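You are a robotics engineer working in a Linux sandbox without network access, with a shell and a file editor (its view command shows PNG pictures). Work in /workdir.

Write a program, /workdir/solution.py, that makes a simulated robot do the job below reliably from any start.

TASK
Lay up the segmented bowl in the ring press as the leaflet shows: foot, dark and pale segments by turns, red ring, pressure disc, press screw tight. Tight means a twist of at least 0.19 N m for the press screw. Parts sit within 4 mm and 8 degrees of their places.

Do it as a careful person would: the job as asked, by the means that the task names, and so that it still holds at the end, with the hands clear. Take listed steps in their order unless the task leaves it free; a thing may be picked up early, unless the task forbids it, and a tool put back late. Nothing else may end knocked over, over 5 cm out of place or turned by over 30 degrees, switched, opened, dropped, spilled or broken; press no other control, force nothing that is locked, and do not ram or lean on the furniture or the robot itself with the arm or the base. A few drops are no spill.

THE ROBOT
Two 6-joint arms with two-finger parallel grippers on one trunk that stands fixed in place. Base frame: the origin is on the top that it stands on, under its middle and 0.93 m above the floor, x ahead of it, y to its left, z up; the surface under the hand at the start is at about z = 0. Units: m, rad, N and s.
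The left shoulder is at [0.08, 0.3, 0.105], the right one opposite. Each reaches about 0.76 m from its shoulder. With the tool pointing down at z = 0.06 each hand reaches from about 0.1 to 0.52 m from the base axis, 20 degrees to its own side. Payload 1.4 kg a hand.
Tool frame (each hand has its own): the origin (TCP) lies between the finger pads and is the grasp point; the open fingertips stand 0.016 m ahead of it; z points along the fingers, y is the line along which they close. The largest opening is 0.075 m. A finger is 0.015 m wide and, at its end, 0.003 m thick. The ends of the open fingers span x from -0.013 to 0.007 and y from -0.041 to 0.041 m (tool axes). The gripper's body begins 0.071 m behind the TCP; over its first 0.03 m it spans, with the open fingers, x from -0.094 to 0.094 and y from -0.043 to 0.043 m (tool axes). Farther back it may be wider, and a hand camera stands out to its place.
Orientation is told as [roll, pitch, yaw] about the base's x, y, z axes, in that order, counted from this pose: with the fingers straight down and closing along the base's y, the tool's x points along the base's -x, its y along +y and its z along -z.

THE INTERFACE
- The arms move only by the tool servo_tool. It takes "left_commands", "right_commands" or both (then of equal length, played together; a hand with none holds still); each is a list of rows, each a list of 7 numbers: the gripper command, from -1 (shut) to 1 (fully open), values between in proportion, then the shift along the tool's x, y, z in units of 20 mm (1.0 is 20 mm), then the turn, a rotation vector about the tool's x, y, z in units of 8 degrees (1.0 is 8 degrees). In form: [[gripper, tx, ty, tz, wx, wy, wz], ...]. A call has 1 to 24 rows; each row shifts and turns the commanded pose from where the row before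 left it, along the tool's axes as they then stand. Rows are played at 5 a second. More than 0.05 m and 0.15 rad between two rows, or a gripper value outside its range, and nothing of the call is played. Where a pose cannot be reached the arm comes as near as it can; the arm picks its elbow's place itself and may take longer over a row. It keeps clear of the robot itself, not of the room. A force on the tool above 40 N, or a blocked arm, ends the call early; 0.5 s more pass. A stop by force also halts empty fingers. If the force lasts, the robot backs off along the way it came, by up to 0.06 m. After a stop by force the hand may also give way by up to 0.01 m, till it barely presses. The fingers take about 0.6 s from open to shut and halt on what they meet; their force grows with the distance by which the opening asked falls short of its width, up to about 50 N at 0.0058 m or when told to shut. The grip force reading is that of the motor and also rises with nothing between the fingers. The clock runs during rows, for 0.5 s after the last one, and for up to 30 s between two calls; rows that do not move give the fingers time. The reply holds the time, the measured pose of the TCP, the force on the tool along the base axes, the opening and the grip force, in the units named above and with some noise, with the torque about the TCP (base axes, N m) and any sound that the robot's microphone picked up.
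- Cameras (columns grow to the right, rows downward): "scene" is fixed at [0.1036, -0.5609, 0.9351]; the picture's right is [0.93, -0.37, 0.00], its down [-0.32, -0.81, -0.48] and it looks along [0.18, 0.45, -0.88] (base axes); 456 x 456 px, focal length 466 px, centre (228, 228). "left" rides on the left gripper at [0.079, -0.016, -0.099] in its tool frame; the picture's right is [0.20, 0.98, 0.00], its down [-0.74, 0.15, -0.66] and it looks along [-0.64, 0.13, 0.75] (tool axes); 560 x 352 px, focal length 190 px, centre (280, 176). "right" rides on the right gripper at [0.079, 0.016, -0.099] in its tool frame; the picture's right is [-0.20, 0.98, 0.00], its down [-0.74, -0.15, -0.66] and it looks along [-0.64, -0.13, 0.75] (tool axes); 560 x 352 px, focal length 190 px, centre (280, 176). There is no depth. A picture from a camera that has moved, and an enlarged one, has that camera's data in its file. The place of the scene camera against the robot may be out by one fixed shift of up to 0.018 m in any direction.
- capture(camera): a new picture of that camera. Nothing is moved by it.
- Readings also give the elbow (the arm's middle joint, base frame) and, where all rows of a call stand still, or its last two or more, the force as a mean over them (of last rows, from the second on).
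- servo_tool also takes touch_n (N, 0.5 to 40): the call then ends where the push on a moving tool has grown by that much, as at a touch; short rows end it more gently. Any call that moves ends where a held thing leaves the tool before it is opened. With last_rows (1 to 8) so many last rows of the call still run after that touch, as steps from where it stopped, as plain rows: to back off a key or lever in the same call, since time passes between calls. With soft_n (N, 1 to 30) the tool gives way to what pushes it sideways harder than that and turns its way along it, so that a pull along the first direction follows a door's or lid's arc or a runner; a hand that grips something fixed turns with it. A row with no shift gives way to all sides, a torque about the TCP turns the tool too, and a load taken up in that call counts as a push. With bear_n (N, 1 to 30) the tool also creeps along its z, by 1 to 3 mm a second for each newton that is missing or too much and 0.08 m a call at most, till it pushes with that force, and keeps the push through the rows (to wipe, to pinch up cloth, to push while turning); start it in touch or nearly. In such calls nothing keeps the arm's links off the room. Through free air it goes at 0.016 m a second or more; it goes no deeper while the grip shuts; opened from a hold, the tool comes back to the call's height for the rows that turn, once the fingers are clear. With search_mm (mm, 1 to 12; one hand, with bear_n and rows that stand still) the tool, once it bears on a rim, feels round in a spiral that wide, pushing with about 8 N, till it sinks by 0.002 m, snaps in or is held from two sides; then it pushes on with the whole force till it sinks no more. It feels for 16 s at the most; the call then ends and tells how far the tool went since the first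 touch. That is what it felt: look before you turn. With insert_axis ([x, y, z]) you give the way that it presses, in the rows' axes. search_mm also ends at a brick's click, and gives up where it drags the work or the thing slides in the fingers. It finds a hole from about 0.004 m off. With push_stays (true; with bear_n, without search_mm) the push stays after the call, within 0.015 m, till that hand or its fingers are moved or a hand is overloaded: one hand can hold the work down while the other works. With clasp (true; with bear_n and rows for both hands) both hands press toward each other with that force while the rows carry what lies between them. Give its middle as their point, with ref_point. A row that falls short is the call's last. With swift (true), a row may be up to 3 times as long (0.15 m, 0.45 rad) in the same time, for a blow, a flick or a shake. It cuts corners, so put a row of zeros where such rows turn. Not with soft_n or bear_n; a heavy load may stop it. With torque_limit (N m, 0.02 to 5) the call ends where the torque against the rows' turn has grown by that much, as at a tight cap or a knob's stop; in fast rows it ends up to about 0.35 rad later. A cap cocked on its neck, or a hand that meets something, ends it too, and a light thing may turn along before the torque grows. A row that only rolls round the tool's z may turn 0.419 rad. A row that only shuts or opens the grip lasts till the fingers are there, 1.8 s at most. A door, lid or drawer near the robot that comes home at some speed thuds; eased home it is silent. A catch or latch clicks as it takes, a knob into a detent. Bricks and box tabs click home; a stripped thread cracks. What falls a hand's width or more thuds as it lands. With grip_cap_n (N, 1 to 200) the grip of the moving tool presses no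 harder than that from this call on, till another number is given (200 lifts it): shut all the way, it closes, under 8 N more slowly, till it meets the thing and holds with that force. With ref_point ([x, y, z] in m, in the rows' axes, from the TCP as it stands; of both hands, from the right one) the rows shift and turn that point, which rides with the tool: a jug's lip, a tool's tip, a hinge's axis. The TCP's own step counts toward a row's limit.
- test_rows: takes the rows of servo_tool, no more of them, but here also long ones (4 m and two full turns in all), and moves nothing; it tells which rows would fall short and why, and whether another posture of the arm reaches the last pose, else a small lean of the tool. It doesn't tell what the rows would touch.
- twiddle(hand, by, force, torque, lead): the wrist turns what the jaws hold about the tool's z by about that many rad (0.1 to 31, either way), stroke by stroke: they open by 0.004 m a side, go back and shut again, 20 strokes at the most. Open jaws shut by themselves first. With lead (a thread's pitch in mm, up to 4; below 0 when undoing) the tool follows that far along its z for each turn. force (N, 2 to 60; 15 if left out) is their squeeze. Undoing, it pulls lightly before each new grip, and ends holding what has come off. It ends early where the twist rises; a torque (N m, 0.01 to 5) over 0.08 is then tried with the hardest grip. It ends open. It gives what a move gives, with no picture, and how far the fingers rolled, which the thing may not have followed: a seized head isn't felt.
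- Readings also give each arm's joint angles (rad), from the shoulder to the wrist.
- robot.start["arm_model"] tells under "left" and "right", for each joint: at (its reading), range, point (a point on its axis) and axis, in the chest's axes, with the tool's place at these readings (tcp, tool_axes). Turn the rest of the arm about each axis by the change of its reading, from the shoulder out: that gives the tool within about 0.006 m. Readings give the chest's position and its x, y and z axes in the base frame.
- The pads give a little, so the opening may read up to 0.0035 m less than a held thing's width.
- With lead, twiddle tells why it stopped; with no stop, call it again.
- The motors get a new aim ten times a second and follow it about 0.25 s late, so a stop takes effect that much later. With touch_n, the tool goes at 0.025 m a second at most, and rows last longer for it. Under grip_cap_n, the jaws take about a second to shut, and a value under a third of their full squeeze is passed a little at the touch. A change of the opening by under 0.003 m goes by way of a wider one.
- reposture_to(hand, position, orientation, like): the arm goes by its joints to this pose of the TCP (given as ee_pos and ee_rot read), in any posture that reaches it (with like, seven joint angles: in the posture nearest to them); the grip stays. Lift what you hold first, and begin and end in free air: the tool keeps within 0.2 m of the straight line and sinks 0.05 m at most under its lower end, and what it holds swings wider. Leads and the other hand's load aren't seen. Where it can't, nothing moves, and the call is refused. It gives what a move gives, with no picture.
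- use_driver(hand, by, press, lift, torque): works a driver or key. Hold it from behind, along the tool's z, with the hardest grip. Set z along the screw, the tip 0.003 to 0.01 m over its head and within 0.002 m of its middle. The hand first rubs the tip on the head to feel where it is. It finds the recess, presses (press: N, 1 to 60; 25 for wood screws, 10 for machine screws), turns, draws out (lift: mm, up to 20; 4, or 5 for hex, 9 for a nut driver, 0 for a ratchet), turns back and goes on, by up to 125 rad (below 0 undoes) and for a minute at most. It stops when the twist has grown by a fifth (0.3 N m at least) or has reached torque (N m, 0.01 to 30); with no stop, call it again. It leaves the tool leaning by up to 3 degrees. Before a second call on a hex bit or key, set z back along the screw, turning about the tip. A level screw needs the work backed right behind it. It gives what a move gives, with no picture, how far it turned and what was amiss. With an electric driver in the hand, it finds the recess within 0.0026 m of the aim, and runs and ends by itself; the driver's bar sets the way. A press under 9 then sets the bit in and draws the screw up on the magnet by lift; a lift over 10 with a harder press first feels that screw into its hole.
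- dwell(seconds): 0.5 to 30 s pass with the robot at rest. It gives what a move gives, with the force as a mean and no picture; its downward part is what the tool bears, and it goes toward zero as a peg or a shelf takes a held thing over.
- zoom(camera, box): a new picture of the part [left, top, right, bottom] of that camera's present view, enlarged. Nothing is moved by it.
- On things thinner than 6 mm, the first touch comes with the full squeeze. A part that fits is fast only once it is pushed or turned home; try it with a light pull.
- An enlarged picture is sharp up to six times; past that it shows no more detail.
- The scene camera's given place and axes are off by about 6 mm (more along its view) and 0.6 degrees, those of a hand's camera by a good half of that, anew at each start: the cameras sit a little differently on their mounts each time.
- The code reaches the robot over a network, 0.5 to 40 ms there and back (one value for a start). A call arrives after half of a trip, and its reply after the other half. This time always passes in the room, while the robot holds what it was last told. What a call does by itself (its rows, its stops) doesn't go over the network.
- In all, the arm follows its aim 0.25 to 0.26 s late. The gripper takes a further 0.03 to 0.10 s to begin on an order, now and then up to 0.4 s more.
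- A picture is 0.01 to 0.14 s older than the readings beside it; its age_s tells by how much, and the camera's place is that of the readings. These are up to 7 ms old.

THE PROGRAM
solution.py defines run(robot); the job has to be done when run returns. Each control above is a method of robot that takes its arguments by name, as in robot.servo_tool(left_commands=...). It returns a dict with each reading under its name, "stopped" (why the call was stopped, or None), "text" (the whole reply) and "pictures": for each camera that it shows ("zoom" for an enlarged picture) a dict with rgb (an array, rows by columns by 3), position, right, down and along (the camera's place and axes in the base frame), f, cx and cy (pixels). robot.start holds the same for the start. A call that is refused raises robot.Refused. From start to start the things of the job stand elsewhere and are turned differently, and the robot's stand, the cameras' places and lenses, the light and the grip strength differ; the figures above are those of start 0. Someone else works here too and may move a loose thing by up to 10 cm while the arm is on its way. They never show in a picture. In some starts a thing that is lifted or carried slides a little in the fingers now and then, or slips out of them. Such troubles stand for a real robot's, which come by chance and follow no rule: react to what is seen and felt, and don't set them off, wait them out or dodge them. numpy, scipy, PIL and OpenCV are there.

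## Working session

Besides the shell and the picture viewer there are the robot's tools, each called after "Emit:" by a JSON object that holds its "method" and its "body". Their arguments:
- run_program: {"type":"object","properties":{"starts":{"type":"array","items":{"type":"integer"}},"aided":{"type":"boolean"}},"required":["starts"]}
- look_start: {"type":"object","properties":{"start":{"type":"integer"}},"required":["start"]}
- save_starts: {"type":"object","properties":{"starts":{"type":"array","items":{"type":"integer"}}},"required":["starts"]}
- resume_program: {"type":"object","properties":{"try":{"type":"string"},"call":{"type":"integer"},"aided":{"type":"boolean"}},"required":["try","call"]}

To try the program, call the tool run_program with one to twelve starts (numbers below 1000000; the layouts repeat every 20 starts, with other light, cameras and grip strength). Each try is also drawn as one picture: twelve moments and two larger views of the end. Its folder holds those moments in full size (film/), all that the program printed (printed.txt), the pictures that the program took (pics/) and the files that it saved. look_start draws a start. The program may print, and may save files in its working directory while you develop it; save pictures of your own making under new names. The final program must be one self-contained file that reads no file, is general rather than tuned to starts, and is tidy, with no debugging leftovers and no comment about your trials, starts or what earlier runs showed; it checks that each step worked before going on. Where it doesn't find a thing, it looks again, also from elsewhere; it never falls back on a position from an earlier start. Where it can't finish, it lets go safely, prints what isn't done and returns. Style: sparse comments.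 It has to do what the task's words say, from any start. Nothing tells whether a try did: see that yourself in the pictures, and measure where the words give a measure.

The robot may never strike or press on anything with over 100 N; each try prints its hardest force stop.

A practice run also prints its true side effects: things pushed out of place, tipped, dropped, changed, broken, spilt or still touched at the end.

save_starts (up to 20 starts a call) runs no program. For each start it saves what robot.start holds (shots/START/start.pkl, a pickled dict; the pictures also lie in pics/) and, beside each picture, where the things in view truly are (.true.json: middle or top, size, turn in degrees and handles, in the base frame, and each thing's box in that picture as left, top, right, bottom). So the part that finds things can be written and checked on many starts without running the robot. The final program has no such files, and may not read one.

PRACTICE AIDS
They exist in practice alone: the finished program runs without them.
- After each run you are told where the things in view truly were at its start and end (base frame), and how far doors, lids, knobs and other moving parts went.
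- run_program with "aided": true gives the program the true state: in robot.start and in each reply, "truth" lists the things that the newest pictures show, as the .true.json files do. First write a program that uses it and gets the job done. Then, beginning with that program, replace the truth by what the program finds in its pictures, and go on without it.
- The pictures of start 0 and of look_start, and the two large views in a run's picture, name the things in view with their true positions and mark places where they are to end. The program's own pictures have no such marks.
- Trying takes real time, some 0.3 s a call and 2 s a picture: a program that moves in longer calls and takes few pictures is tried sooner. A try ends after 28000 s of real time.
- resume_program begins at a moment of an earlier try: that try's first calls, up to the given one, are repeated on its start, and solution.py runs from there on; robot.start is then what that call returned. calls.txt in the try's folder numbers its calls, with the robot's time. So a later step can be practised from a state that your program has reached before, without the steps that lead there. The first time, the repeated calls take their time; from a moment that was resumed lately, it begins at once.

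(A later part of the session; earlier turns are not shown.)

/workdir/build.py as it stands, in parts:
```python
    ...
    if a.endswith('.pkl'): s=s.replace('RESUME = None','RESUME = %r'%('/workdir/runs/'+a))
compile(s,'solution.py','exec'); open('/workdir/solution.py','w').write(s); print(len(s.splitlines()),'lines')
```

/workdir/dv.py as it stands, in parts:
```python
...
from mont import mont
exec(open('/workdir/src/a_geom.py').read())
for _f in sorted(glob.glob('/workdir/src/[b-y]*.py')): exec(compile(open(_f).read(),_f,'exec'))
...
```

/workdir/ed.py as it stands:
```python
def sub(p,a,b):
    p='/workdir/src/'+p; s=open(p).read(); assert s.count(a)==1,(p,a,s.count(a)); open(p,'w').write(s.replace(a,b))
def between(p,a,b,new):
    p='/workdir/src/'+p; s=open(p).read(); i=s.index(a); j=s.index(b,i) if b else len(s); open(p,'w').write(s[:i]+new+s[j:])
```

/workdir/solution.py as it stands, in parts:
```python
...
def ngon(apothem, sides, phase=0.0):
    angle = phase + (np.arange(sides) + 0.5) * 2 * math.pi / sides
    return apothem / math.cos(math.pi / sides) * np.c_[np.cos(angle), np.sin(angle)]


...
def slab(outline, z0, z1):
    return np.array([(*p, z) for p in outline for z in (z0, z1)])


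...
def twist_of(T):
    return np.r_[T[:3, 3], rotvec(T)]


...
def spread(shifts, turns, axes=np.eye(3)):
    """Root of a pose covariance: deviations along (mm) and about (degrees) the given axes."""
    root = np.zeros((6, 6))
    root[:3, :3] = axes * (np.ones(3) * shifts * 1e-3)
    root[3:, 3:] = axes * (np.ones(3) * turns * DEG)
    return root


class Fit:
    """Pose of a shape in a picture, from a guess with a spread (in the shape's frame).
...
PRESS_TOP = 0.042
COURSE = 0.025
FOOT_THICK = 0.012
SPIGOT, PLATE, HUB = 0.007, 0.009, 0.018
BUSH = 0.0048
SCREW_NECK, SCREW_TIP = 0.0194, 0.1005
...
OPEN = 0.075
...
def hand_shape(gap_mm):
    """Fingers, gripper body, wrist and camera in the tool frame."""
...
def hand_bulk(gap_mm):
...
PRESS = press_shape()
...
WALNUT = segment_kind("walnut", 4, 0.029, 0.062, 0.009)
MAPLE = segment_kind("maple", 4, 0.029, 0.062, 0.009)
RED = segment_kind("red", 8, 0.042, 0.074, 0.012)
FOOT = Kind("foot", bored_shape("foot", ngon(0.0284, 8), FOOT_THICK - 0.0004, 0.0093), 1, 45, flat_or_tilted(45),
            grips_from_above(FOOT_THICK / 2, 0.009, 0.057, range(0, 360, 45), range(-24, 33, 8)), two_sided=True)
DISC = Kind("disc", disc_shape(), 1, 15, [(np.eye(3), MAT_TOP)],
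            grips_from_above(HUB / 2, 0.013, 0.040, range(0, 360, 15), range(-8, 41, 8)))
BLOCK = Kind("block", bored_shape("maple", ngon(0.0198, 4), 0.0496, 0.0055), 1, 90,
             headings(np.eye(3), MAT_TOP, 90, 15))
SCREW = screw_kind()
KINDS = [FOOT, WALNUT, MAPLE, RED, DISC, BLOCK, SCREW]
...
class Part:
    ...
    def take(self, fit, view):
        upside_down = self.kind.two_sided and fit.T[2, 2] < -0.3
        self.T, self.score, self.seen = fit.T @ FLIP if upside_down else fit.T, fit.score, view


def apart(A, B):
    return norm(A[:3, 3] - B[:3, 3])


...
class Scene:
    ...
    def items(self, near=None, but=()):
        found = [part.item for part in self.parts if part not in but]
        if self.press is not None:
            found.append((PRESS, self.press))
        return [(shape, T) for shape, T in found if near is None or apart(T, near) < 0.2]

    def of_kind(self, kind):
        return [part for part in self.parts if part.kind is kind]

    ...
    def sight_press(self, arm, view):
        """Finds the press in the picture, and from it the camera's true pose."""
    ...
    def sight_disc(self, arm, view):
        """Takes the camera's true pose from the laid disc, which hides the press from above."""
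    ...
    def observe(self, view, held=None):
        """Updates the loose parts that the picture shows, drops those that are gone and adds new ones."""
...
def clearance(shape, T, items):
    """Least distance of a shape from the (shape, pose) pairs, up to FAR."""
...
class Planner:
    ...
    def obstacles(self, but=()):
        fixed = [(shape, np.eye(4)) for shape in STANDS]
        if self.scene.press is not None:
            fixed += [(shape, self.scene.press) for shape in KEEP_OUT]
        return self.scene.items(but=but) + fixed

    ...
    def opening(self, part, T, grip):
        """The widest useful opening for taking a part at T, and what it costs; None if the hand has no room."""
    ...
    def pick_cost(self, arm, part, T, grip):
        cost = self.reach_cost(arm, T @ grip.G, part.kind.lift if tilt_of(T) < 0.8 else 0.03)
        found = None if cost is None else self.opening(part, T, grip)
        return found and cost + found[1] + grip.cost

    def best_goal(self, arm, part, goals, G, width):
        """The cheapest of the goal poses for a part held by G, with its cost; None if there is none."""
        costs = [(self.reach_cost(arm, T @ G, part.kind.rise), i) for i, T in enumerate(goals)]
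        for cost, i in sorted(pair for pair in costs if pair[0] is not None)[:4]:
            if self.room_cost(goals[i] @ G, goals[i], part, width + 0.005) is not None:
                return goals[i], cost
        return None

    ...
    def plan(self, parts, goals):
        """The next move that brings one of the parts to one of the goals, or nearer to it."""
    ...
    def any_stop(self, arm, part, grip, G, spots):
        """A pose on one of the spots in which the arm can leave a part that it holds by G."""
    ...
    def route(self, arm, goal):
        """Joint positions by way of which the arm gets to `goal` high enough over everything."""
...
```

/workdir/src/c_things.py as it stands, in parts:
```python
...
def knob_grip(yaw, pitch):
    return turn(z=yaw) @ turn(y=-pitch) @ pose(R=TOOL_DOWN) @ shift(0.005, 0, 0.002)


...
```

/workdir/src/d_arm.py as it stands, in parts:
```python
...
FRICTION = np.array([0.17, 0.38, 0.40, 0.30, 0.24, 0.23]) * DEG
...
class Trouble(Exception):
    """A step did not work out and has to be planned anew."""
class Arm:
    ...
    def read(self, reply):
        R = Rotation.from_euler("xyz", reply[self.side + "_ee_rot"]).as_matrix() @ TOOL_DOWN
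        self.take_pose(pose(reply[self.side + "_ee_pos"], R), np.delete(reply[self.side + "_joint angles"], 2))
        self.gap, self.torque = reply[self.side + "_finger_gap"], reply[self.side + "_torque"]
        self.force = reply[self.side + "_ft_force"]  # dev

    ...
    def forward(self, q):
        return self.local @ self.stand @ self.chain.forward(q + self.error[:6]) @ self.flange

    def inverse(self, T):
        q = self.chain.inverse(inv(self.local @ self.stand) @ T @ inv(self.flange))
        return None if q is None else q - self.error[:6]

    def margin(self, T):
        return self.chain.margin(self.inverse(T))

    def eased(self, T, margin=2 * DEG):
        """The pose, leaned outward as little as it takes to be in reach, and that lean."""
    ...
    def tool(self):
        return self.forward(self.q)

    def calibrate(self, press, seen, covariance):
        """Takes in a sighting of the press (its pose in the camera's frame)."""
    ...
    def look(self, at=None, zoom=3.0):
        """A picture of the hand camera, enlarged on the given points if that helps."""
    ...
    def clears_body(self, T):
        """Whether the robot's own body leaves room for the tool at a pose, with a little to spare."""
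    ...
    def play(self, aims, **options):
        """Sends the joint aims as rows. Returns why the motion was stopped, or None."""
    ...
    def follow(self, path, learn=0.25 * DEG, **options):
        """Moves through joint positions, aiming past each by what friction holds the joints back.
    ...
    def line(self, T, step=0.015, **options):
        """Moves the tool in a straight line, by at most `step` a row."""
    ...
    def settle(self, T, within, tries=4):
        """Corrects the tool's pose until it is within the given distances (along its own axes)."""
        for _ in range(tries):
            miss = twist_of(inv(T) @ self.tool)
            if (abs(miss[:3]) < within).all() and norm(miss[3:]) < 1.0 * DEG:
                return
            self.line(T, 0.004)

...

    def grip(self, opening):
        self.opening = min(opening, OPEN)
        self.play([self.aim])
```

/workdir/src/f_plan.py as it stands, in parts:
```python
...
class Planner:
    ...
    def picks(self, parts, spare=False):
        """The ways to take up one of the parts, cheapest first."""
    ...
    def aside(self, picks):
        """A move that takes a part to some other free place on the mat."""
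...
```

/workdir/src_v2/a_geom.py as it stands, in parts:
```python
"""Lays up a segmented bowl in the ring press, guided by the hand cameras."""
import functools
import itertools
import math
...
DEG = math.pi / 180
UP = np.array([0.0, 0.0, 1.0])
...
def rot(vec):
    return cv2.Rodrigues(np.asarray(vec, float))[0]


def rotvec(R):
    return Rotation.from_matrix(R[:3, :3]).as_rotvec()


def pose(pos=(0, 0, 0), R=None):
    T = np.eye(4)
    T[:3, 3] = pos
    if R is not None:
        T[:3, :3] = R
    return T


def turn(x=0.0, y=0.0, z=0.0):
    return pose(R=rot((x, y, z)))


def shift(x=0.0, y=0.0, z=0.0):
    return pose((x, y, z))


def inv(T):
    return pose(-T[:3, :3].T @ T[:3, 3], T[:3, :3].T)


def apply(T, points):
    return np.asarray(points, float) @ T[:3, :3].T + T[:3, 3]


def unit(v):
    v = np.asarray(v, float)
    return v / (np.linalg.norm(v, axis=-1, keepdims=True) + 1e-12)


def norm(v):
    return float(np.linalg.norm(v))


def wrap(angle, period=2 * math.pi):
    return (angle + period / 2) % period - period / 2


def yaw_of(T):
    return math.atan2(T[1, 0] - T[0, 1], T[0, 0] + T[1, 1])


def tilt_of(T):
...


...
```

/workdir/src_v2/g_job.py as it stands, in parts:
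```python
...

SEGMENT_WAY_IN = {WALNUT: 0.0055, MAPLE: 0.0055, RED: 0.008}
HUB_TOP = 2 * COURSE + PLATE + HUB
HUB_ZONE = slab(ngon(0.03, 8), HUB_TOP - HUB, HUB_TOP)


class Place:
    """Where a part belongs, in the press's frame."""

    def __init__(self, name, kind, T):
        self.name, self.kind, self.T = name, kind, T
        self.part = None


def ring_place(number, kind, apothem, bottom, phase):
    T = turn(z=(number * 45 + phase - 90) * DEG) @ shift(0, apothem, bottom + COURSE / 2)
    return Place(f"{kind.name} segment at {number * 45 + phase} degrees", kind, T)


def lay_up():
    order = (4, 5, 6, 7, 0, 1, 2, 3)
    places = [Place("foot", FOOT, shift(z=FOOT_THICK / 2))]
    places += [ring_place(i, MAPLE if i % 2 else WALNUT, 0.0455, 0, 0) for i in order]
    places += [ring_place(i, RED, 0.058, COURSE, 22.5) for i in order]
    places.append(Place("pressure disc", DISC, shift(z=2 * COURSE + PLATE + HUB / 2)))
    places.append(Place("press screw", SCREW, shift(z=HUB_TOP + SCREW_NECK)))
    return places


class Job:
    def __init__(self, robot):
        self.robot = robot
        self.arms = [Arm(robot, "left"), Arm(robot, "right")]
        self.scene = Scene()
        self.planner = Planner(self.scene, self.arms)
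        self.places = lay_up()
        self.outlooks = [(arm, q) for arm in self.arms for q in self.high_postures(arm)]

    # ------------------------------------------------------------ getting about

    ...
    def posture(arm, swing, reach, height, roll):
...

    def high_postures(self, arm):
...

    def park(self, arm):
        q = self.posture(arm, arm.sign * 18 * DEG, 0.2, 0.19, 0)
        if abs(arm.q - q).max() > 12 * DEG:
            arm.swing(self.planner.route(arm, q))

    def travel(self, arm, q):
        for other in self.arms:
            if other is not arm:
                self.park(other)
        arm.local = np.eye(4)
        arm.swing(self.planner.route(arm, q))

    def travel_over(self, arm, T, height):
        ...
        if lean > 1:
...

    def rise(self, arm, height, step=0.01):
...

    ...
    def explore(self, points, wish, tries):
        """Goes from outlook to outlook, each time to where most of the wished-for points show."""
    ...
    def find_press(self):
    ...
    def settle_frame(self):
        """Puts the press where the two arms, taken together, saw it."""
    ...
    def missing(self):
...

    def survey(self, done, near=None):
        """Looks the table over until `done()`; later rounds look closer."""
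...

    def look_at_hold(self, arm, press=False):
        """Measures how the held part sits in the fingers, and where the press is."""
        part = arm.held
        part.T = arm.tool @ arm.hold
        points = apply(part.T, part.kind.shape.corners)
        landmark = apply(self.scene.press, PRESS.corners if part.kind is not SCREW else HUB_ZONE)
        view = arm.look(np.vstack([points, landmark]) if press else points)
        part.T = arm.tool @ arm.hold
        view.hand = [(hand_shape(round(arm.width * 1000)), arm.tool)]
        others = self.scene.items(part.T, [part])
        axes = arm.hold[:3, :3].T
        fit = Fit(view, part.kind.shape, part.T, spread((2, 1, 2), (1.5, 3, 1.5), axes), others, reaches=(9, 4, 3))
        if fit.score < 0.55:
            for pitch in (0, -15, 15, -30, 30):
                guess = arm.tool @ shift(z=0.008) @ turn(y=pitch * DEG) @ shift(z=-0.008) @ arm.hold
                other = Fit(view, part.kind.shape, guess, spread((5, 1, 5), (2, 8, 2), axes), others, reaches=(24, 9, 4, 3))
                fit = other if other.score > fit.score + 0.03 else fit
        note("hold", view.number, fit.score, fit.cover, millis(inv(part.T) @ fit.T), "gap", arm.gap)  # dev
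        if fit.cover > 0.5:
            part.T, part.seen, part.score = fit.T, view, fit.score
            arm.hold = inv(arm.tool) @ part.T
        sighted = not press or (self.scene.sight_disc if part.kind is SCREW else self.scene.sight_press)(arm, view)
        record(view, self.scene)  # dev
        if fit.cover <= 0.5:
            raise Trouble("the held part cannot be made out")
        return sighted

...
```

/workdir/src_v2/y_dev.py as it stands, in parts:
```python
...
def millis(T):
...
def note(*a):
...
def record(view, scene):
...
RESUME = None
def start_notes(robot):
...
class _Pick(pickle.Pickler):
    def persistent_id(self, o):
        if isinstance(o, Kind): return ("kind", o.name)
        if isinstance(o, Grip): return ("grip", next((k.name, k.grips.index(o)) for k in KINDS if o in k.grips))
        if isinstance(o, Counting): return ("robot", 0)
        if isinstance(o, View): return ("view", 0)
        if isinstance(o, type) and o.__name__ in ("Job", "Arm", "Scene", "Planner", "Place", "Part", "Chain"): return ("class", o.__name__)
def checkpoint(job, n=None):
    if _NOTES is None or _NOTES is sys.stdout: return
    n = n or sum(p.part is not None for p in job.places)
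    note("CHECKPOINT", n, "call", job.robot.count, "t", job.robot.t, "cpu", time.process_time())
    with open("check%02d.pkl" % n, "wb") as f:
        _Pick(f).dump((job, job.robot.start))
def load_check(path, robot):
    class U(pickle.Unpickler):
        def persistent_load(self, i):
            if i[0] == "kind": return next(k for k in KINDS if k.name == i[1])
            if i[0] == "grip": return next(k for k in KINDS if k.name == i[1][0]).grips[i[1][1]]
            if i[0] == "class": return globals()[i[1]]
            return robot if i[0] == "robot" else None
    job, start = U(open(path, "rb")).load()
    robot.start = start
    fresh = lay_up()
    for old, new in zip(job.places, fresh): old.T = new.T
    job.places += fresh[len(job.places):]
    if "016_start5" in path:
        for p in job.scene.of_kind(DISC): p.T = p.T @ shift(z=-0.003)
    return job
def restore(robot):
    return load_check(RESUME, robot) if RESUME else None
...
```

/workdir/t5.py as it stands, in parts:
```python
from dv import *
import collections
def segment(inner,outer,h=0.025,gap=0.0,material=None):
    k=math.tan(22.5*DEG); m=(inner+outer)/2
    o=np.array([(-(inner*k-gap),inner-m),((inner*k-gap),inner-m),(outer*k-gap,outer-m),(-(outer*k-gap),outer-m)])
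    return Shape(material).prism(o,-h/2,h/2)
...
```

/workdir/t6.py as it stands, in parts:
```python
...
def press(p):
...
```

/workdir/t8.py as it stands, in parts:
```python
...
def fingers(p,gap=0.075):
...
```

```bash
cd /workdir; python - <<'E'
from ed import *
between('g_job.py','SEGMENT_WAY_IN =','class Job:','''WAY_IN = {WALNUT: 0.0055, MAPLE: 0.0055, RED: 0.008}
HUB_TOP = 2 * COURSE + PLATE + HUB
HUB_ZONE = slab(ngon(0.03, 8), HUB_TOP - HUB, HUB_TOP)
SHAFT = SCREW_TIP - SCREW_NECK
# The twist that the screw is drawn up to: well over the 0.19 N m asked for, as the reading includes friction.
TIGHT = 0.5


class Place:
    """Where a part belongs, in the press's frame."""

    def __init__(self, name, kind, layer, T):
        self.name, self.kind, self.layer, self.T = name, kind, layer, T
        self.part = None
        self.redone = 0


def ring_place(kind, layer, angle, apothem):
    T = turn(z=(angle - 90) * DEG) @ shift(0, apothem, (layer - 0.5) * COURSE)
    return Place(f"{kind.name} segment at {angle} degrees", kind, layer, T)


def lay_up():
    order = (4, 5, 6, 7, 0, 1, 2, 3)
    return [Place("foot", FOOT, 0, shift(z=FOOT_THICK / 2)),
            *(ring_place(MAPLE if i % 2 else WALNUT, 1, 45 * i, 0.0455) for i in order),
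            *(ring_place(RED, 2, 45 * i + 22.5, 0.058) for i in order),
            Place("pressure disc", DISC, 3, shift(z=HUB_TOP - HUB / 2)),
            Place("press screw", SCREW, 4, shift(z=HUB_TOP + SCREW_NECK))]


''')
sub('g_job.py','''self.high_postures(arm)]
''','''self.high_postures(arm)]
        self.tight = False
''')
between('g_job.py','    def park(self','    def travel(self','''    def park(self, arm):
        fixed = self.planner.obstacles(self.scene.parts)
        for swing in (18, 0, -12):
            q = self.posture(arm, arm.sign * swing * DEG, 0.2, 0.19, 0)
            if clearance(hand_bulk(75), arm.forward(q), fixed) > 0.015:
                break
        if abs(arm.q - q).max() > 12 * DEG:
            arm.swing(self.planner.route(arm, q))

''')
between('g_job.py','    def look_at_hold',None,'''    def look_at_hold(self, arm, landmark=False):
        """Measures how the held part sits in the fingers. Returns whether the press, if asked for, was sighted."""
        part = arm.held
        zone, sight = (HUB_ZONE, self.scene.sight_disc) if part.kind is SCREW else (PRESS.corners, self.scene.sight_press)
        points = apply(arm.tool @ arm.hold, part.kind.shape.corners)
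        view = arm.look(np.vstack([points, apply(self.scene.press, zone)]) if landmark else points)
        part.T = arm.tool @ arm.hold
        view.hand = [(hand_shape(round(arm.width * 1000)), arm.tool)]
        others = self.scene.items(part.T, [part])
        axes = arm.hold[:3, :3].T
        fit = Fit(view, part.kind.shape, part.T, spread((2, 1, 2), (1.5, 3, 1.5), axes), others, reaches=(9, 4, 3))
        if fit.score < 0.55:
            for pitch in (0, -15, 15, -30, 30):
                guess = arm.tool @ shift(z=0.008) @ turn(y=pitch * DEG) @ shift(z=-0.008) @ arm.hold
                other = Fit(view, part.kind.shape, guess, spread((5, 1, 5), (2, 8, 2), axes), others, reaches=(24, 9, 4, 3))
                fit = other if other.score > fit.score + 0.03 else fit
        note("hold", view.number, fit.score, fit.cover, millis(inv(part.T) @ fit.T), "gap", arm.gap)  # dev
        if apart(part.T, fit.T) > 0.002 or norm(rotvec(inv(part.T) @ fit.T)) > 4 * DEG: note("SLID", view.number, fit.score, millis(inv(part.T) @ fit.T))  # dev
        if fit.cover > 0.5:
            part.T, part.seen, part.score = fit.T, view, fit.score
            arm.hold = inv(arm.tool) @ part.T
        sighted = not landmark or sight(arm, view)
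        record(view, self.scene)  # dev
        if fit.cover <= 0.5:
            raise Trouble("the held part cannot be made out")
        return sighted

    # ------------------------------------------------------------ taking and setting down

    def approach(self, move):
        """Brings the open hand over the part, following the part if it has been moved."""
        arm, part, grip = move.arm, move.part, move.grip
        for _ in range(4):
            if not self.planner.pick_cost(arm, part, grip) or not arm.clears_body(part.T @ grip.way_in):
                raise Trouble("the part lies otherwise than thought")
            arm.opening, before = self.planner.opening(part, part.T, grip)[0], part.T
            self.travel_over(arm, part.T @ grip.way_in, 0.045)
            view = arm.look()
            self.scene.observe(view)
            if part not in self.scene.parts or part.seen is not view:
                raise Trouble("the part is not where it was")
            if apart(before, part.T) < 0.012 and norm(rotvec(inv(before) @ part.T)) < 12 * DEG:
                return

    def pick(self, move):
        arm, part, grip = move.arm, move.part, move.grip
        part.failures += 1
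        part.bad_grips.add((arm, grip))
        self.approach(move)
        up = part.T[:3, 2] if tilt_of(part.T) < 50 * DEG else UP
        for height in (0.02, 0):
            found = self.planner.opening(part, part.T, grip)
            if not found:
                raise Trouble("no room for the fingers")
            arm.opening = found[0]
            if not height:
                arm.settle(pose(up * 0.02) @ part.T @ grip.way_in, (0.003, 0.0015, 0.005), 3)
            target = arm.eased(pose(up * height) @ part.T @ grip.way_in, 0.5 * DEG)[0]
            if arm.line(target, 0.01 if height else 0.006) or apart(arm.tool, target) > 0.007:
                note("blocked", millis(inv(target) @ arm.tool), arm.force)  # dev
                raise Trouble("the hand met something")
            view = arm.look(apply(part.T, part.kind.shape.corners * 1.3))
            fit = Fit(view, part.kind.shape, part.T, spread(2, 2), self.scene.items(part.T, [part]), reaches=(14, 5, 3))
            note("near", view.number, fit.score, fit.cover, millis(inv(part.T) @ fit.T))  # dev
            if fit.cover < 0.55:
                raise Trouble("the part is not where it was")
            part.T = fit.T
            record(view, self.scene)  # dev
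        arm.settle(part.T @ grip.way_in, (0.002, 0.0012, 0.0015), 3)
        note("grasp off", millis(inv(part.T @ grip.way_in) @ arm.tool))  # dev
        arm.grip(0)
        if not grip.width - 0.008 < arm.gap < grip.width + 0.003:
            note("gap", arm.gap, grip.width)  # dev
            arm.grip(found[0])
            raise Trouble("the grip is not as wide as the part")
        arm.held, arm.hold, arm.width, arm.way, arm.origin = part, inv(grip.G), arm.gap + 0.001, grip, part.T
        part.bad_grips.clear()
        self.rise(arm, part.lift, 0.008)
        self.check_grip(arm)
        self.look_at_hold(arm)
        note("in hand", millis(grip.G @ arm.hold))  # dev

    @staticmethod
    def check_grip(arm):
        if arm.has_lost_hold:
            raise Trouble("the part has slipped out")

    def carry(self, arm, T, step=0.008, **options):
        """Moves the held part in a straight line to T."""
        stopped = arm.line(arm.eased(T @ inv(arm.hold), 0.5 * DEG)[0], step, **options)
        self.check_grip(arm)
        arm.held.T = arm.tool @ arm.hold
        return stopped

    def release(self, arm, opening):
        arm.let_go(opening)
        if abs(arm.tool[2, 1]) > 0.5:
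            arm.line(arm.eased(arm.tool @ shift(z=-0.03), 0.5 * DEG)[0], 0.005)
        self.rise(arm, 0.03, 0.006)

    def set_down(self, arm, T):
        """Sets the held part down on the mat."""
        part = arm.held
        self.travel_over(arm, T @ inv(arm.hold), 0.04)
        self.check_grip(arm)
        with contextlib.suppress(Trouble):
            self.look_at_hold(arm)
        self.scene.observe(arm.look(), part)
        if T is not arm.origin and clearance(part.kind.shape, T, self.scene.items(T, [part])) < 0.002:
            raise Trouble("the place is not free")
        self.carry(arm, shift(z=0.005) @ T)
        self.carry(arm, shift(z=-0.002) @ T, 0.003, learn=0)
        note("set down", millis(inv(T) @ part.T))  # dev
        self.release(arm, arm.width + 0.01)
        self.scene.observe(arm.look())
        part.failures = max(0, part.failures - 1)

    # ------------------------------------------------------------ laying up

    def goals(self, place):
        T = self.scene.press @ place.T
        return [T @ turn(z=angle) for angle in np.arange(0, 2 * math.pi - 1e-6, place.kind.period)]

    def steer(self, arm, target, within, rounds=2, **options):
        """Brings the held part to a pose, by sight, to within the given distances along its own axes."""
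        for _ in range(rounds):
            self.look_at_hold(arm, True)
            note("steer", millis(inv(target) @ arm.held.T))  # dev
            for tries in range(5):
                miss = twist_of(inv(target) @ arm.held.T)
                if (abs(miss[:3]) < within).all() and norm(miss[3:]) < 1.5 * DEG:
                    break
                self.carry(arm, target, 0.004, **options)
            note("   tries", tries, millis(inv(target) @ arm.held.T))  # dev
            if tries == 0:
                return

    def over_place(self, arm, place, offset):
        """Takes the held part over its place. Returns the pose in which it is to be laid."""
        found = self.planner.best_goal(arm, arm.held, self.goals(place), inv(arm.hold), arm.width)
        if not found:
            raise Trouble("the part cannot be laid as it is held")
        self.travel_over(arm, found[0] @ pose(offset) @ inv(arm.hold), 0.015)
        self.check_grip(arm)
        if not self.look_at_hold(arm, True):
            self.rise(arm, 0.03)
            if not self.look_at_hold(arm, True):
                raise Trouble("the press cannot be made out")
        return min(self.goals(place), key=lambda T: norm(rotvec(inv(T) @ found[0])))

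    def lower_foot(self, arm, goal, attempt):
        """Tilted, the near side of the foot's bore dips beside the bush and is then pushed up to it."""
        away = unit(np.r_[goal[:2, 3] - arm.chain.base[:2], 0])

        def at(out, up, tilt):
            return pose(goal[:3, 3] + away * out + UP * up, rot(np.cross(away, UP) * tilt * DEG) @ goal[:3, :3])

        self.carry(arm, at(-0.0027, 0.008, 6))
        self.steer(arm, at(-0.0027, 0.008, 6), (0.0007, 0.0007, 0.0015))
        for stage in ((-0.0027, 0.0025, 6), (0.004, 0.0015, 6), (0.001, -0.002, 0)):
            self.carry(arm, at(*stage), 0.002, learn=0)
            note("   nest", millis(inv(at(0, 0, 0)) @ arm.held.T), away @ (arm.held.T - goal)[:3, 3] * 1000)  # dev

    def lower_segment(self, arm, goal, attempt):
        """A segment comes in from outside, above the fence or pin, so that it wedges in between its neighbours."""
        out = WAY_IN[arm.held.kind]
        if not attempt:
            self.carry(arm, goal @ shift(0, out, 0.030))
            self.steer(arm, goal @ shift(0, out, 0.030), (0.001, 0.0015, 0.003), 1)
        self.carry(arm, goal @ shift(0, out, 0.0095), 0.005)
        self.steer(arm, goal @ shift(0, out, 0.0095), (0.001, 0.002, 0.0015), 1)
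        inward = -0.001 * attempt
        self.carry(arm, goal @ shift(0, inward, 0.0095), 0.003, learn=0)
        self.steer(arm, goal @ shift(0, inward, 0.0095), (0.001, 0.0008, 0.002), 1, learn=0)
        self.carry(arm, goal @ shift(0, inward, -0.0015), 0.003, learn=0)
        push = np.zeros(2)
        for _ in range(3):
            miss = twist_of(inv(goal) @ arm.held.T)
            if miss[2] > 0.0025 or norm(miss[:2]) < 0.0015:
                return
            note("   slide", miss[:3] * 1000)  # dev
            push = np.clip(push - 0.8 * miss[:2], -0.005, 0.005)
            self.carry(arm, goal @ shift(*push, 0.0003), 0.002, learn=0)

    def lower_disc(self, arm, goal, attempt):
        self.carry(arm, goal @ shift(z=0.004))
        self.steer(arm, goal @ shift(z=0.004), (0.0006, 0.0006, 0.0015))
        self.carry(arm, goal @ shift(z=-0.001), 0.003, learn=0)

    def lay(self, arm, place):
        part, kind = arm.held, place.kind
        goal = self.over_place(arm, place, (0, WAY_IN.get(kind, 0.0), 0.030))
        lower = {FOOT: self.lower_foot, DISC: self.lower_disc}.get(kind, self.lower_segment)
        for attempt in range(5):
            lower(arm, goal, attempt)
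            self.look_at_hold(arm, True)
            miss = twist_of(inv(goal) @ part.T)
            note("seat", millis(inv(goal) @ part.T), arm.force)  # dev
            if miss[2] < 0.0025 and norm(miss[:2]) < (0.0012 if kind is DISC else 0.0022) + 0.0002 * attempt:
                break
            self.carry(arm, shift(z=0.0095 - miss[2]) @ part.T, 0.004)
        else:
            raise Trouble("the part does not go into its place")
        part.goal, place.part = place, part
        self.release(arm, arm.width + 0.007)
        self.inspect(arm)

    def inspect(self, arm):
        """Measures the parts that have been laid. Returns the places that are seen to be rightly filled."""
        view = arm.look(apply(self.scene.press, PRESS.corners))
        good = []
        for place in self.places if self.scene.sight_press(arm, view) else ():
            part = place.part
            if part is None:
                continue
            fit = Fit(view, part.kind.shape, part.T, spread((1.5, 1.5, 1), (1, 1, 2)), self.scene.items(but=[part]),
                      reaches=(7, 4, 3))
            if fit.count > 24 and fit.cover > 0.6:
                part.take(fit, view)
                miss = min((twist_of(inv(T) @ part.T) for T in self.goals(place)), key=lambda miss: norm(miss[3:]))
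                turned = norm(miss[3:5] if part.kind in (DISC, SCREW) else miss[3:])
                note("   laid", view.number, place.name, fit.score, fit.count, miss[:3] * 1000, turned / DEG)  # dev
                if max(norm(miss[:3]) / 0.004, turned / (8 * DEG)) < 0.75 + 0.1 * place.redone:
                    good.append(place)
        record(view, self.scene)  # dev
        return good

    def audit(self):
        """Looks the top layer over. Parts that are not in their places count as loose again."""
        filled = [place for place in self.places if place.part]
        doubtful = [place for place in filled if place.layer == filled[-1].layer < 4]
        if not doubtful:
            return
        points = np.array([place.part.T[:3, 3] for place in doubtful])
        for arm in self.explore(points, np.ones(len(points)), 4):
            good = self.inspect(arm)
            self.scene.observe(arm.look())
            doubtful = [place for place in doubtful if place not in good]
            if not doubtful:
                return
        for place in doubtful:
            note("LOOSENED", place.name)  # dev
            place.part.goal, place.part.score, place.part = None, 0.0, None
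            place.redone += 1
        self.scene.observe(arm.look())

    # ------------------------------------------------------------ the press screw

    def feel_down(self, arm, hole, depth, enough):
        """Lowers the held screw's tip into a hole, trying nearer and farther if it lands on the rim."""
        along = unit(np.r_[(hole - arm.tool @ arm.mount)[:2, 3], 0])
        for offset in (-0.0003, -0.0022, 0.0016, -0.004, 0.0034):
            over = pose(along * offset) @ hole @ shift(z=SCREW_TIP)
            self.carry(arm, shift(z=0.004) @ over, 0.006)
            self.steer(arm, shift(z=0.004) @ over, (0.0007, 0.0007, 0.002))
            self.carry(arm, shift(z=-depth) @ over, 0.003, learn=0)
            self.look_at_hold(arm, True)
            note("tip", millis(inv(hole) @ arm.held.T @ shift(z=-SCREW_TIP)))  # dev
            if arm.held.T[2, 3] < over[2, 3] - enough:
                return
            self.carry(arm, shift(z=0.005) @ arm.held.T, 0.003)
        raise Trouble("the screw does not go in")

    def insert(self, arm, place):
        """Leads the screw through the hub until its tip stands on the thread of the bush."""
        screw, disc = arm.held, self.places[-2].part
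        upright = self.over_place(arm, place, (0, 0, SHAFT + 0.005))[:3, :3]
        self.feel_down(arm, pose(apply(disc.T, HUB / 2 * UP), upright), 0.007, 0.004)
        self.feel_down(arm, pose(apply(self.scene.press, (BUSH + 0.003) * UP), upright), 0.007, 0.0)
        screw.goal, place.part = place, screw

    def swivel(self, arm, angle, sink=0.0, step=7 * DEG, **options):
        """Turns the hand about the axis of the press."""
        axis, start = self.scene.press, arm.tool
        count = math.ceil(abs(angle) / step + 1e-6)
        path = [arm.inverse(shift(z=-sink) @ axis @ turn(z=angle * (i + 1) / count) @ inv(axis) @ start) for i in range(count)]
        if min(arm.chain.margin(q) for q in path) < 0:
            raise Trouble("out of reach")
        return arm.follow(path, 0, **options)

    def knob_grips(self, arm):
        """Tool poses on the knob that the arm can take, by the angle from its own heading."""
        out = self.scene.press[:2, 3] - arm.chain.base[:2]
        knob = pose(apply(self.scene.press, (0, 0, 0)), rot(UP * math.atan2(out[1], out[0])))
        knob[2, 3] = self.places[-1].part.T[2, 3]
        return lambda angle: knob @ knob_grip(angle, 40 * DEG), yaw_of(knob)

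    def look_at_screw(self, arm):
        screw = self.places[-1].part
        view = arm.look(np.vstack([apply(screw.T, SCREW.body.corners), apply(self.scene.press, HUB_ZONE)]))
        sighted = self.scene.sight_disc(arm, view)
        fit = Fit(view, SCREW.shape, screw.T, spread((1, 1, 1.5), (0.5, 0.5, 5)), self.scene.items(screw.T, [screw]))
        note("knob", view.number, fit.score, fit.cover, millis(inv(self.scene.press) @ fit.T))  # dev
        record(view, self.scene)  # dev
        if not sighted or fit.cover < 0.45:
            raise Trouble("the knob cannot be made out")
        screw.T = fit.T

    def take_knob(self, arm):
        """Grips the knob anew, as far round to the left as the arm can. Returns how far it can then turn it."""
        screw = self.places[-1].part
        if arm.held:
            arm.let_go(0.062)
        tool_at, heading = self.knob_grips(arm)
        angles = [angle for angle in np.arange(-58, 69, 3) * DEG if arm.margin(tool_at(angle)) > 3 * DEG]
        if len(angles) < 24:
            raise Trouble("out of reach")
        start = angles[-1] - (angles[-1] + heading - yaw_of(screw.T)) % (60 * DEG)
        if apart(arm.tool, screw.T) < 0.015:
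            self.swivel(arm, wrap(heading + start - yaw_of(arm.tool @ TOOL_DOWN_POSE)), step=20 * DEG, swift=True)
        else:
            arm.opening = 0.062
            self.travel_over(arm, tool_at(start), 0.03)
            self.look_at_screw(arm)
            arm.line(tool_at(start), 0.008)
        self.look_at_screw(arm)
        arm.settle(self.knob_grips(arm)[0](start), (0.002, 0.0012, 0.0015), 3)
        arm.grip(0)
        if not 0.036 < arm.gap < 0.052:
            arm.grip(0.062)
            raise Trouble("the grip is not as wide as the knob")
        arm.held, arm.hold, arm.width = screw, inv(arm.tool) @ screw.T, 0.04
        return min(start - angles[0], 123 * DEG)

    def draw_up(self, arm):
        """Turns the seated screw on in small steps until the twist is there."""
        room, start, twists = self.take_knob(arm), arm.aim, []
        while len(twists) * 4 * DEG < min(room, 40 * DEG):
            self.swivel(arm, -4 * DEG, step=2 * DEG)
            twists.append(arm.torque[2])
            if len(twists) >= 3 and np.mean(twists[-2:]) > TIGHT:
                break
        note("twists", twists)  # dev
        return len(twists) >= 3 and np.mean(twists[-2:]) > TIGHT

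    def tighten(self):
        """Winds the screw down stroke by stroke, watching it sink, and draws it up tight."""
        place = self.places[-1]
        screw = place.part
        arm = next((arm for arm in self.arms if arm.held), min(self.arms, key=lambda arm: apart(pose(arm.chain.base), screw.T)))
        seat = (self.scene.press @ place.T)[2, 3]
        if arm.held:
            self.swivel(arm, -30 * DEG, 0.002, torque_limit=0.3)
        heights = []
        for _ in range(60):
            room = self.take_knob(arm)
            heights.append(screw.T[2, 3] - seat)
            if len(heights) >= 7 and heights[-1] > 0.006 and heights[-7] - heights[-1] < 0.0008:
                screw.goal = place.part = None
                raise Trouble("the thread does not take")
            stopped = self.swivel(arm, -room, 0.003, torque_limit=0.3)
            note("stroke", room / DEG, heights[-1] * 1000, arm.torque, arm.gap)  # dev
            if stopped and self.draw_up(arm):
                self.tight = screw.T[2, 3] - seat < 0.0035
                self.release(arm, 0.065)
                if not self.tight:
                    raise Trouble("the screw binds before it bears on the disc")
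                return
        raise Trouble("the screw does not come tight")

    # ------------------------------------------------------------ the whole job

    def in_press(self, part):
        return part.goal is None and part.T[2, 3] > PRESS_TOP and norm((part.T - self.scene.press)[:2, 3]) < 0.1

    def free_hands(self):
        """Gets the hands empty and clear after something went wrong. Returns where a part was lost, if one was."""
        lost = None
        for arm in self.arms:
            part = arm.held
            if part and part.goal:
                self.release(arm, arm.width + 0.02)
            elif part and arm.has_lost_hold:
                self.scene.parts.remove(part)
                arm.held, lost = None, part
            if arm.held or arm.tool[2, 3] < 0.06 or apart(arm.tool, self.scene.press) < 0.12:
                in_hub = arm.held and part.kind is SCREW and self.in_press(part)
                self.rise(arm, max(0.01, PRESS_TOP + HUB_TOP + 0.115 - part.T[2, 3]) if in_hub else 0.04)
            if arm.held:
                spots = self.planner.spots(part, arm.tool[:3, 3])
                T = self.planner.any_stop(arm, part, arm.way, inv(arm.hold), spots)
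                self.set_down(arm, arm.origin if T is None else T)
        return lost

    def recover(self):
        lost = self.free_hands()
        if lost:
            note("LOST", lost.kind.name, millis(lost.T))  # dev
            self.survey(lambda: lost.kind not in self.missing(), lost.T[:3, 3])
        self.audit()

    def next_move(self, place):
        """What to do toward filling a place: clear the press, fetch a part, or make room to get at one."""
        loose = [part for part in self.scene.parts if part.goal is None and part.kind is not BLOCK]
        strays = [part for part in loose if self.in_press(part)]
        wanted = [part for part in strays or loose if part.kind is place.kind]
        move = self.planner.plan(wanted, self.goals(place)) if wanted else None
        if move is None and strays:
            move = self.planner.aside(self.planner.picks(strays, spare=True))
        if move is None and not strays and any(part.failures > 1 for part in wanted):
            near = [part for part in loose if part not in wanted and any(apart(part.T, other.T) < 0.09 for other in wanted)]
            move = self.planner.aside(self.planner.picks(near, spare=True))
        return move, strays or wanted

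    def advance(self, place):
        """Makes one move toward filling a place."""
        move, parts = self.next_move(place)
        if not parts:
            note("SEARCH", place.name)  # dev
            self.survey(lambda: any(part.goal is None for part in self.scene.of_kind(place.kind)))
        elif move is None:
            note("NO MOVE", place.name, [millis(part.T) for part in parts])  # dev
            for part in parts:
                part.failures += 1
            for arm in self.explore(np.array([part.T[:3, 3] for part in parts]), np.ones(len(parts)), 3):
                self.scene.observe(arm.look())
        else:
            note("MOVE", self.robot.t, self.robot.count, place.name, move.arm.side, millis(move.part.T), (move.part.kind.grips + move.part.kind.spares).index(move.grip), move.cost, move.stop is not None and millis(move.stop))  # dev
            self.pick(move)
            if move.stop is not None:
                self.set_down(move.arm, move.stop)
            elif place.kind is SCREW:
                self.insert(move.arm, place)
            else:
                self.lay(move.arm, place)
                if all(other.part for other in self.places if other.layer == place.layer):
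                    self.audit()

    def prepare(self):
        for arm in self.arms:
            arm.opening = OPEN
            arm.swing([arm.q - (0, 16 * DEG, 0, 0, 0, 0)])
        self.find_press()
        for arm in self.arms:
            self.calibrate(arm)
        self.settle_frame()
        self.survey(lambda: not self.missing())
        note("press", millis(self.scene.press), "missing", [kind.name for kind in self.missing()], len(self.scene.parts))  # dev

    def work(self):
        """Fills the places in their order and tightens the screw, with a limited number of tries for each."""
        tries, troubled = collections.Counter(), False
        while not self.tight:
            place = next((place for place in self.places if place.part is None), None)
            tries[place] += 1
            if tries[place] > (16 if place else 5):
                return
            if not troubled and not any(arm.held for arm in self.arms): checkpoint(self)  # dev
            try:
                if troubled:
                    self.recover()
                    troubled = False
                elif place:
                    self.advance(place)
                else:
                    self.tighten()
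            except (Trouble, self.robot.Refused) as trouble:
                print(f"{place.name if place else 'tightening'}: {trouble}")
                note("TROUBLE", self.robot.count, trouble)  # dev
                troubled = True

    def finish(self):
        """Leaves the hands empty and clear, and tells what is not done."""
        for _ in range(3):
            with contextlib.suppress(Trouble, self.robot.Refused):
                self.free_hands()
                for arm in self.arms:
                    self.park(arm)
                break
        undone = [place.name for place in self.places if place.part is None] + ["tightening"] * (not self.tight)
        print("Not done: " + ", ".join(undone) if undone else "The bowl is laid up and the press screw is tight.")
''')
sub('a_geom.py','import functools\n','import collections\nimport contextlib\nimport functools\n')
sub('g_job.py','yaw_of(arm.tool @ TOOL_DOWN_POSE)','math.atan2(-arm.tool[0, 1], arm.tool[1, 1])')
sub('d_arm.py','''    def grip(self, opening):
        self.opening = min(opening, OPEN)
        self.play([self.aim])''','''    def grip(self, opening):
        self.opening = min(opening, OPEN)
        self.play([self.aim])

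    @property
    def has_lost_hold(self):
        return self.gap < self.width - 0.009

    def let_go(self, opening):
        """Eases off, so that the hand does not spring away, and opens."""
        self.held.T, self.held = self.tool @ self.hold, None
        self.play([self.q + np.clip(self.aim - self.q, -FRICTION, FRICTION)])
        self.grip(opening)''')
sub('y_dev.py','k.grips.index(o)) for k in KINDS if o in k.grips','(k.grips + k.spares).index(o)) for k in KINDS if o in k.grips + k.spares')
sub('y_dev.py','return next(k for k in KINDS if k.name == i[1][0]).grips[i[1][1]]','return next(k.grips + k.spares for k in KINDS if k.name == i[1][0])[i[1][1]]')
between('y_dev.py','    fresh = lay_up()','    return job\n','')
sub('y_dev.py','''    n = n or sum(p.part is not None for p in job.places)
    note("CHECKPOINT", n, "call", job.robot.count, "t", job.robot.t, "cpu", time.process_time())
    with open("check%02d.pkl" % n, "wb") as f:''','''    note("CHECKPOINT", sum(p.part is not None for p in job.places), "call", job.robot.count, "t", job.robot.t, "cpu", time.process_time())
    with open("check%04d.pkl" % job.robot.count, "wb") as f:''')
E
cat > src/z_main.py <<'E'
def run(robot):
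    robot = start_notes(robot)  # dev
    if RESUME or MODE: return dev_run(robot)  # dev
    job = Job(robot)
    try:
        job.prepare()
        job.work()
    except Exception as error:
        print(f"Stopped: {error!r}")
        import traceback; note(traceback.format_exc())  # dev
    job.finish()
E
cat >> src/y_dev.py <<'E'
MODE = None
def dev_run(robot):
    if RESUME:
        job = restore(robot); job.work(); job.finish(); return
    job = Job(robot); job.prepare(); checkpoint(job)
    for p in job.scene.parts: note("PART", p.kind.name, millis(p.T), p.score)
    dry_plan(job)
def dry_plan(job):
    for place in job.places:
        for _ in range(4):
            t = time.process_time(); move, parts = job.next_move(place)
            if move is None:
                note("NO MOVE", place.name, [millis(p.T) for p in parts]); break
            part = move.part
            note("PLAN", place.name, move.arm.side, millis(part.T), (part.kind.grips + part.kind.spares).index(move.grip), move.cost, move.stop is not None and millis(move.stop), time.process_time() - t)
            if move.stop is None:
                part.T, part.goal, place.part = job.goals(place)[0], place, part; break
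            part.T = move.stop
            if move.grip.rests:
                y = move.stop[:3, 1]; part.T = pose((*move.stop[:2, 3], 0.0245), rot(UP * math.atan2(-y[0], y[1])))
E
python - <<'E'
s=open('/workdir/build.py').read()
s=s.replace("compile(s,","if 'plan' in sys.argv: s=s.replace('MODE = None','MODE = 1')\ncompile(s,")
open('/workdir/build.py','w').write(s)
E
python build.py plan; python -c "
import solution as s, time
print(len(s.RED.grips),len(s.RED.spares),[(round(g.width*1000,1)) for g in s.RED.spares[-24*6::24]],[(round(g.width*1000,1)) for g in s.MAPLE.spares[-24*6::24]])
import numpy as np
for g in s.RED.spares[-24*6+9::24]: print(np.round(g.G[:3,3]*1000,1), np.round(g.G[:3,1],2))
"
```

```text
2202 lines
60 224 [np.float64(31.7), np.float64(31.7), np.float64(55.9), np.float64(55.9), np.float64(55.9), np.float64(55.9)] [np.float64(32.7), np.float64(32.7), np.float64(46.7), np.float64(46.7), np.float64(46.7), np.float64(46.7)]
[-3.8  0.  13.5] [0. 1. 0.]
[ 3.8 -0.  13.5] [-0. -1.  0.]
[-5.9  1.6 13.5] [-0.92  0.38  0.  ]
[ 3.   8.7 13.5] [0.92 0.38 0.  ]
[ 5.9  1.6 13.5] [-0.92 -0.38  0.  ]
[-3.   8.7 13.5] [ 0.92 -0.38  0.  ]
```

```bash
cd /workdir && ls && wc -l src/*.py && cat build.py && cat sm.sh && cat ed.py
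```

```text
__pycache__
build.py
cmdv.py
devarm.py
dv.py
ed.py
lag.py
lg.py
mont.py
pics
runs
rv.py
shots
sm.sh
solution.py
src
src_v1
src_v2
start0
t1.py
t10.py
t11.py
t12.py
t13.py
t14.py
t15.py
t16.py
t17.py
t18.py
t19.py
t2.py
t20.py
t21.py
t22.py
t23.py
t24.py
t25.py
t26.py
t27.py
t28.py
t29.py
t3.py
t30.py
t31.py
t32.py
t33.py
t34.py
t35.py
t4.py
t5.py
t6.py
t7.py
t8.py
t9.py
v
   142 src/a_geom.py
   331 src/b_vision.py
   229 src/c_things.py
   237 src/d_arm.py
   294 src/e_scene.py
   224 src/f_plan.py
   638 src/g_job.py
    80 src/y_dev.py
    11 src/z_main.py
  2186 total
import glob,sys,re
final='final' in sys.argv
parts=[]
for f in sorted(glob.glob('/workdir/src/[a-z]_*.py')):
    if final and '_dev' in f: continue
    s=open(f).read()
    if final: s=''.join(l for l in s.splitlines(True) if not l.rstrip().endswith('# dev'))
    parts.append(s.strip('\n')+'\n')
s='\n\n'.join(parts)
for a in sys.argv[1:]:
    if a.endswith('.pkl'): s=s.replace('RESUME = None','RESUME = %r'%('/workdir/runs/'+a))
if 'plan' in sys.argv: s=s.replace('MODE = None','MODE = 1')
compile(s,'solution.py','exec'); open('/workdir/solution.py','w').write(s); print(len(s.splitlines()),'lines')
#!/bin/bash
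grep -E "MOVE|TROUBLE|seat|no move|stopped|missing|blocked|^gap|PRESS MOVED|NOTE" runs/$1/notes.txt | sed -E 's/ segment at//; s/ degrees//' | cut -c1-${2:-130}

def sub(p,a,b):
    p='/workdir/src/'+p; s=open(p).read(); assert s.count(a)==1,(p,a,s.count(a)); open(p,'w').write(s.replace(a,b))
def between(p,a,b,new):
    p='/workdir/src/'+p; s=open(p).read(); i=s.index(a); j=s.index(b,i) if b else len(s); open(p,'w').write(s[:i]+new+s[j:])
```

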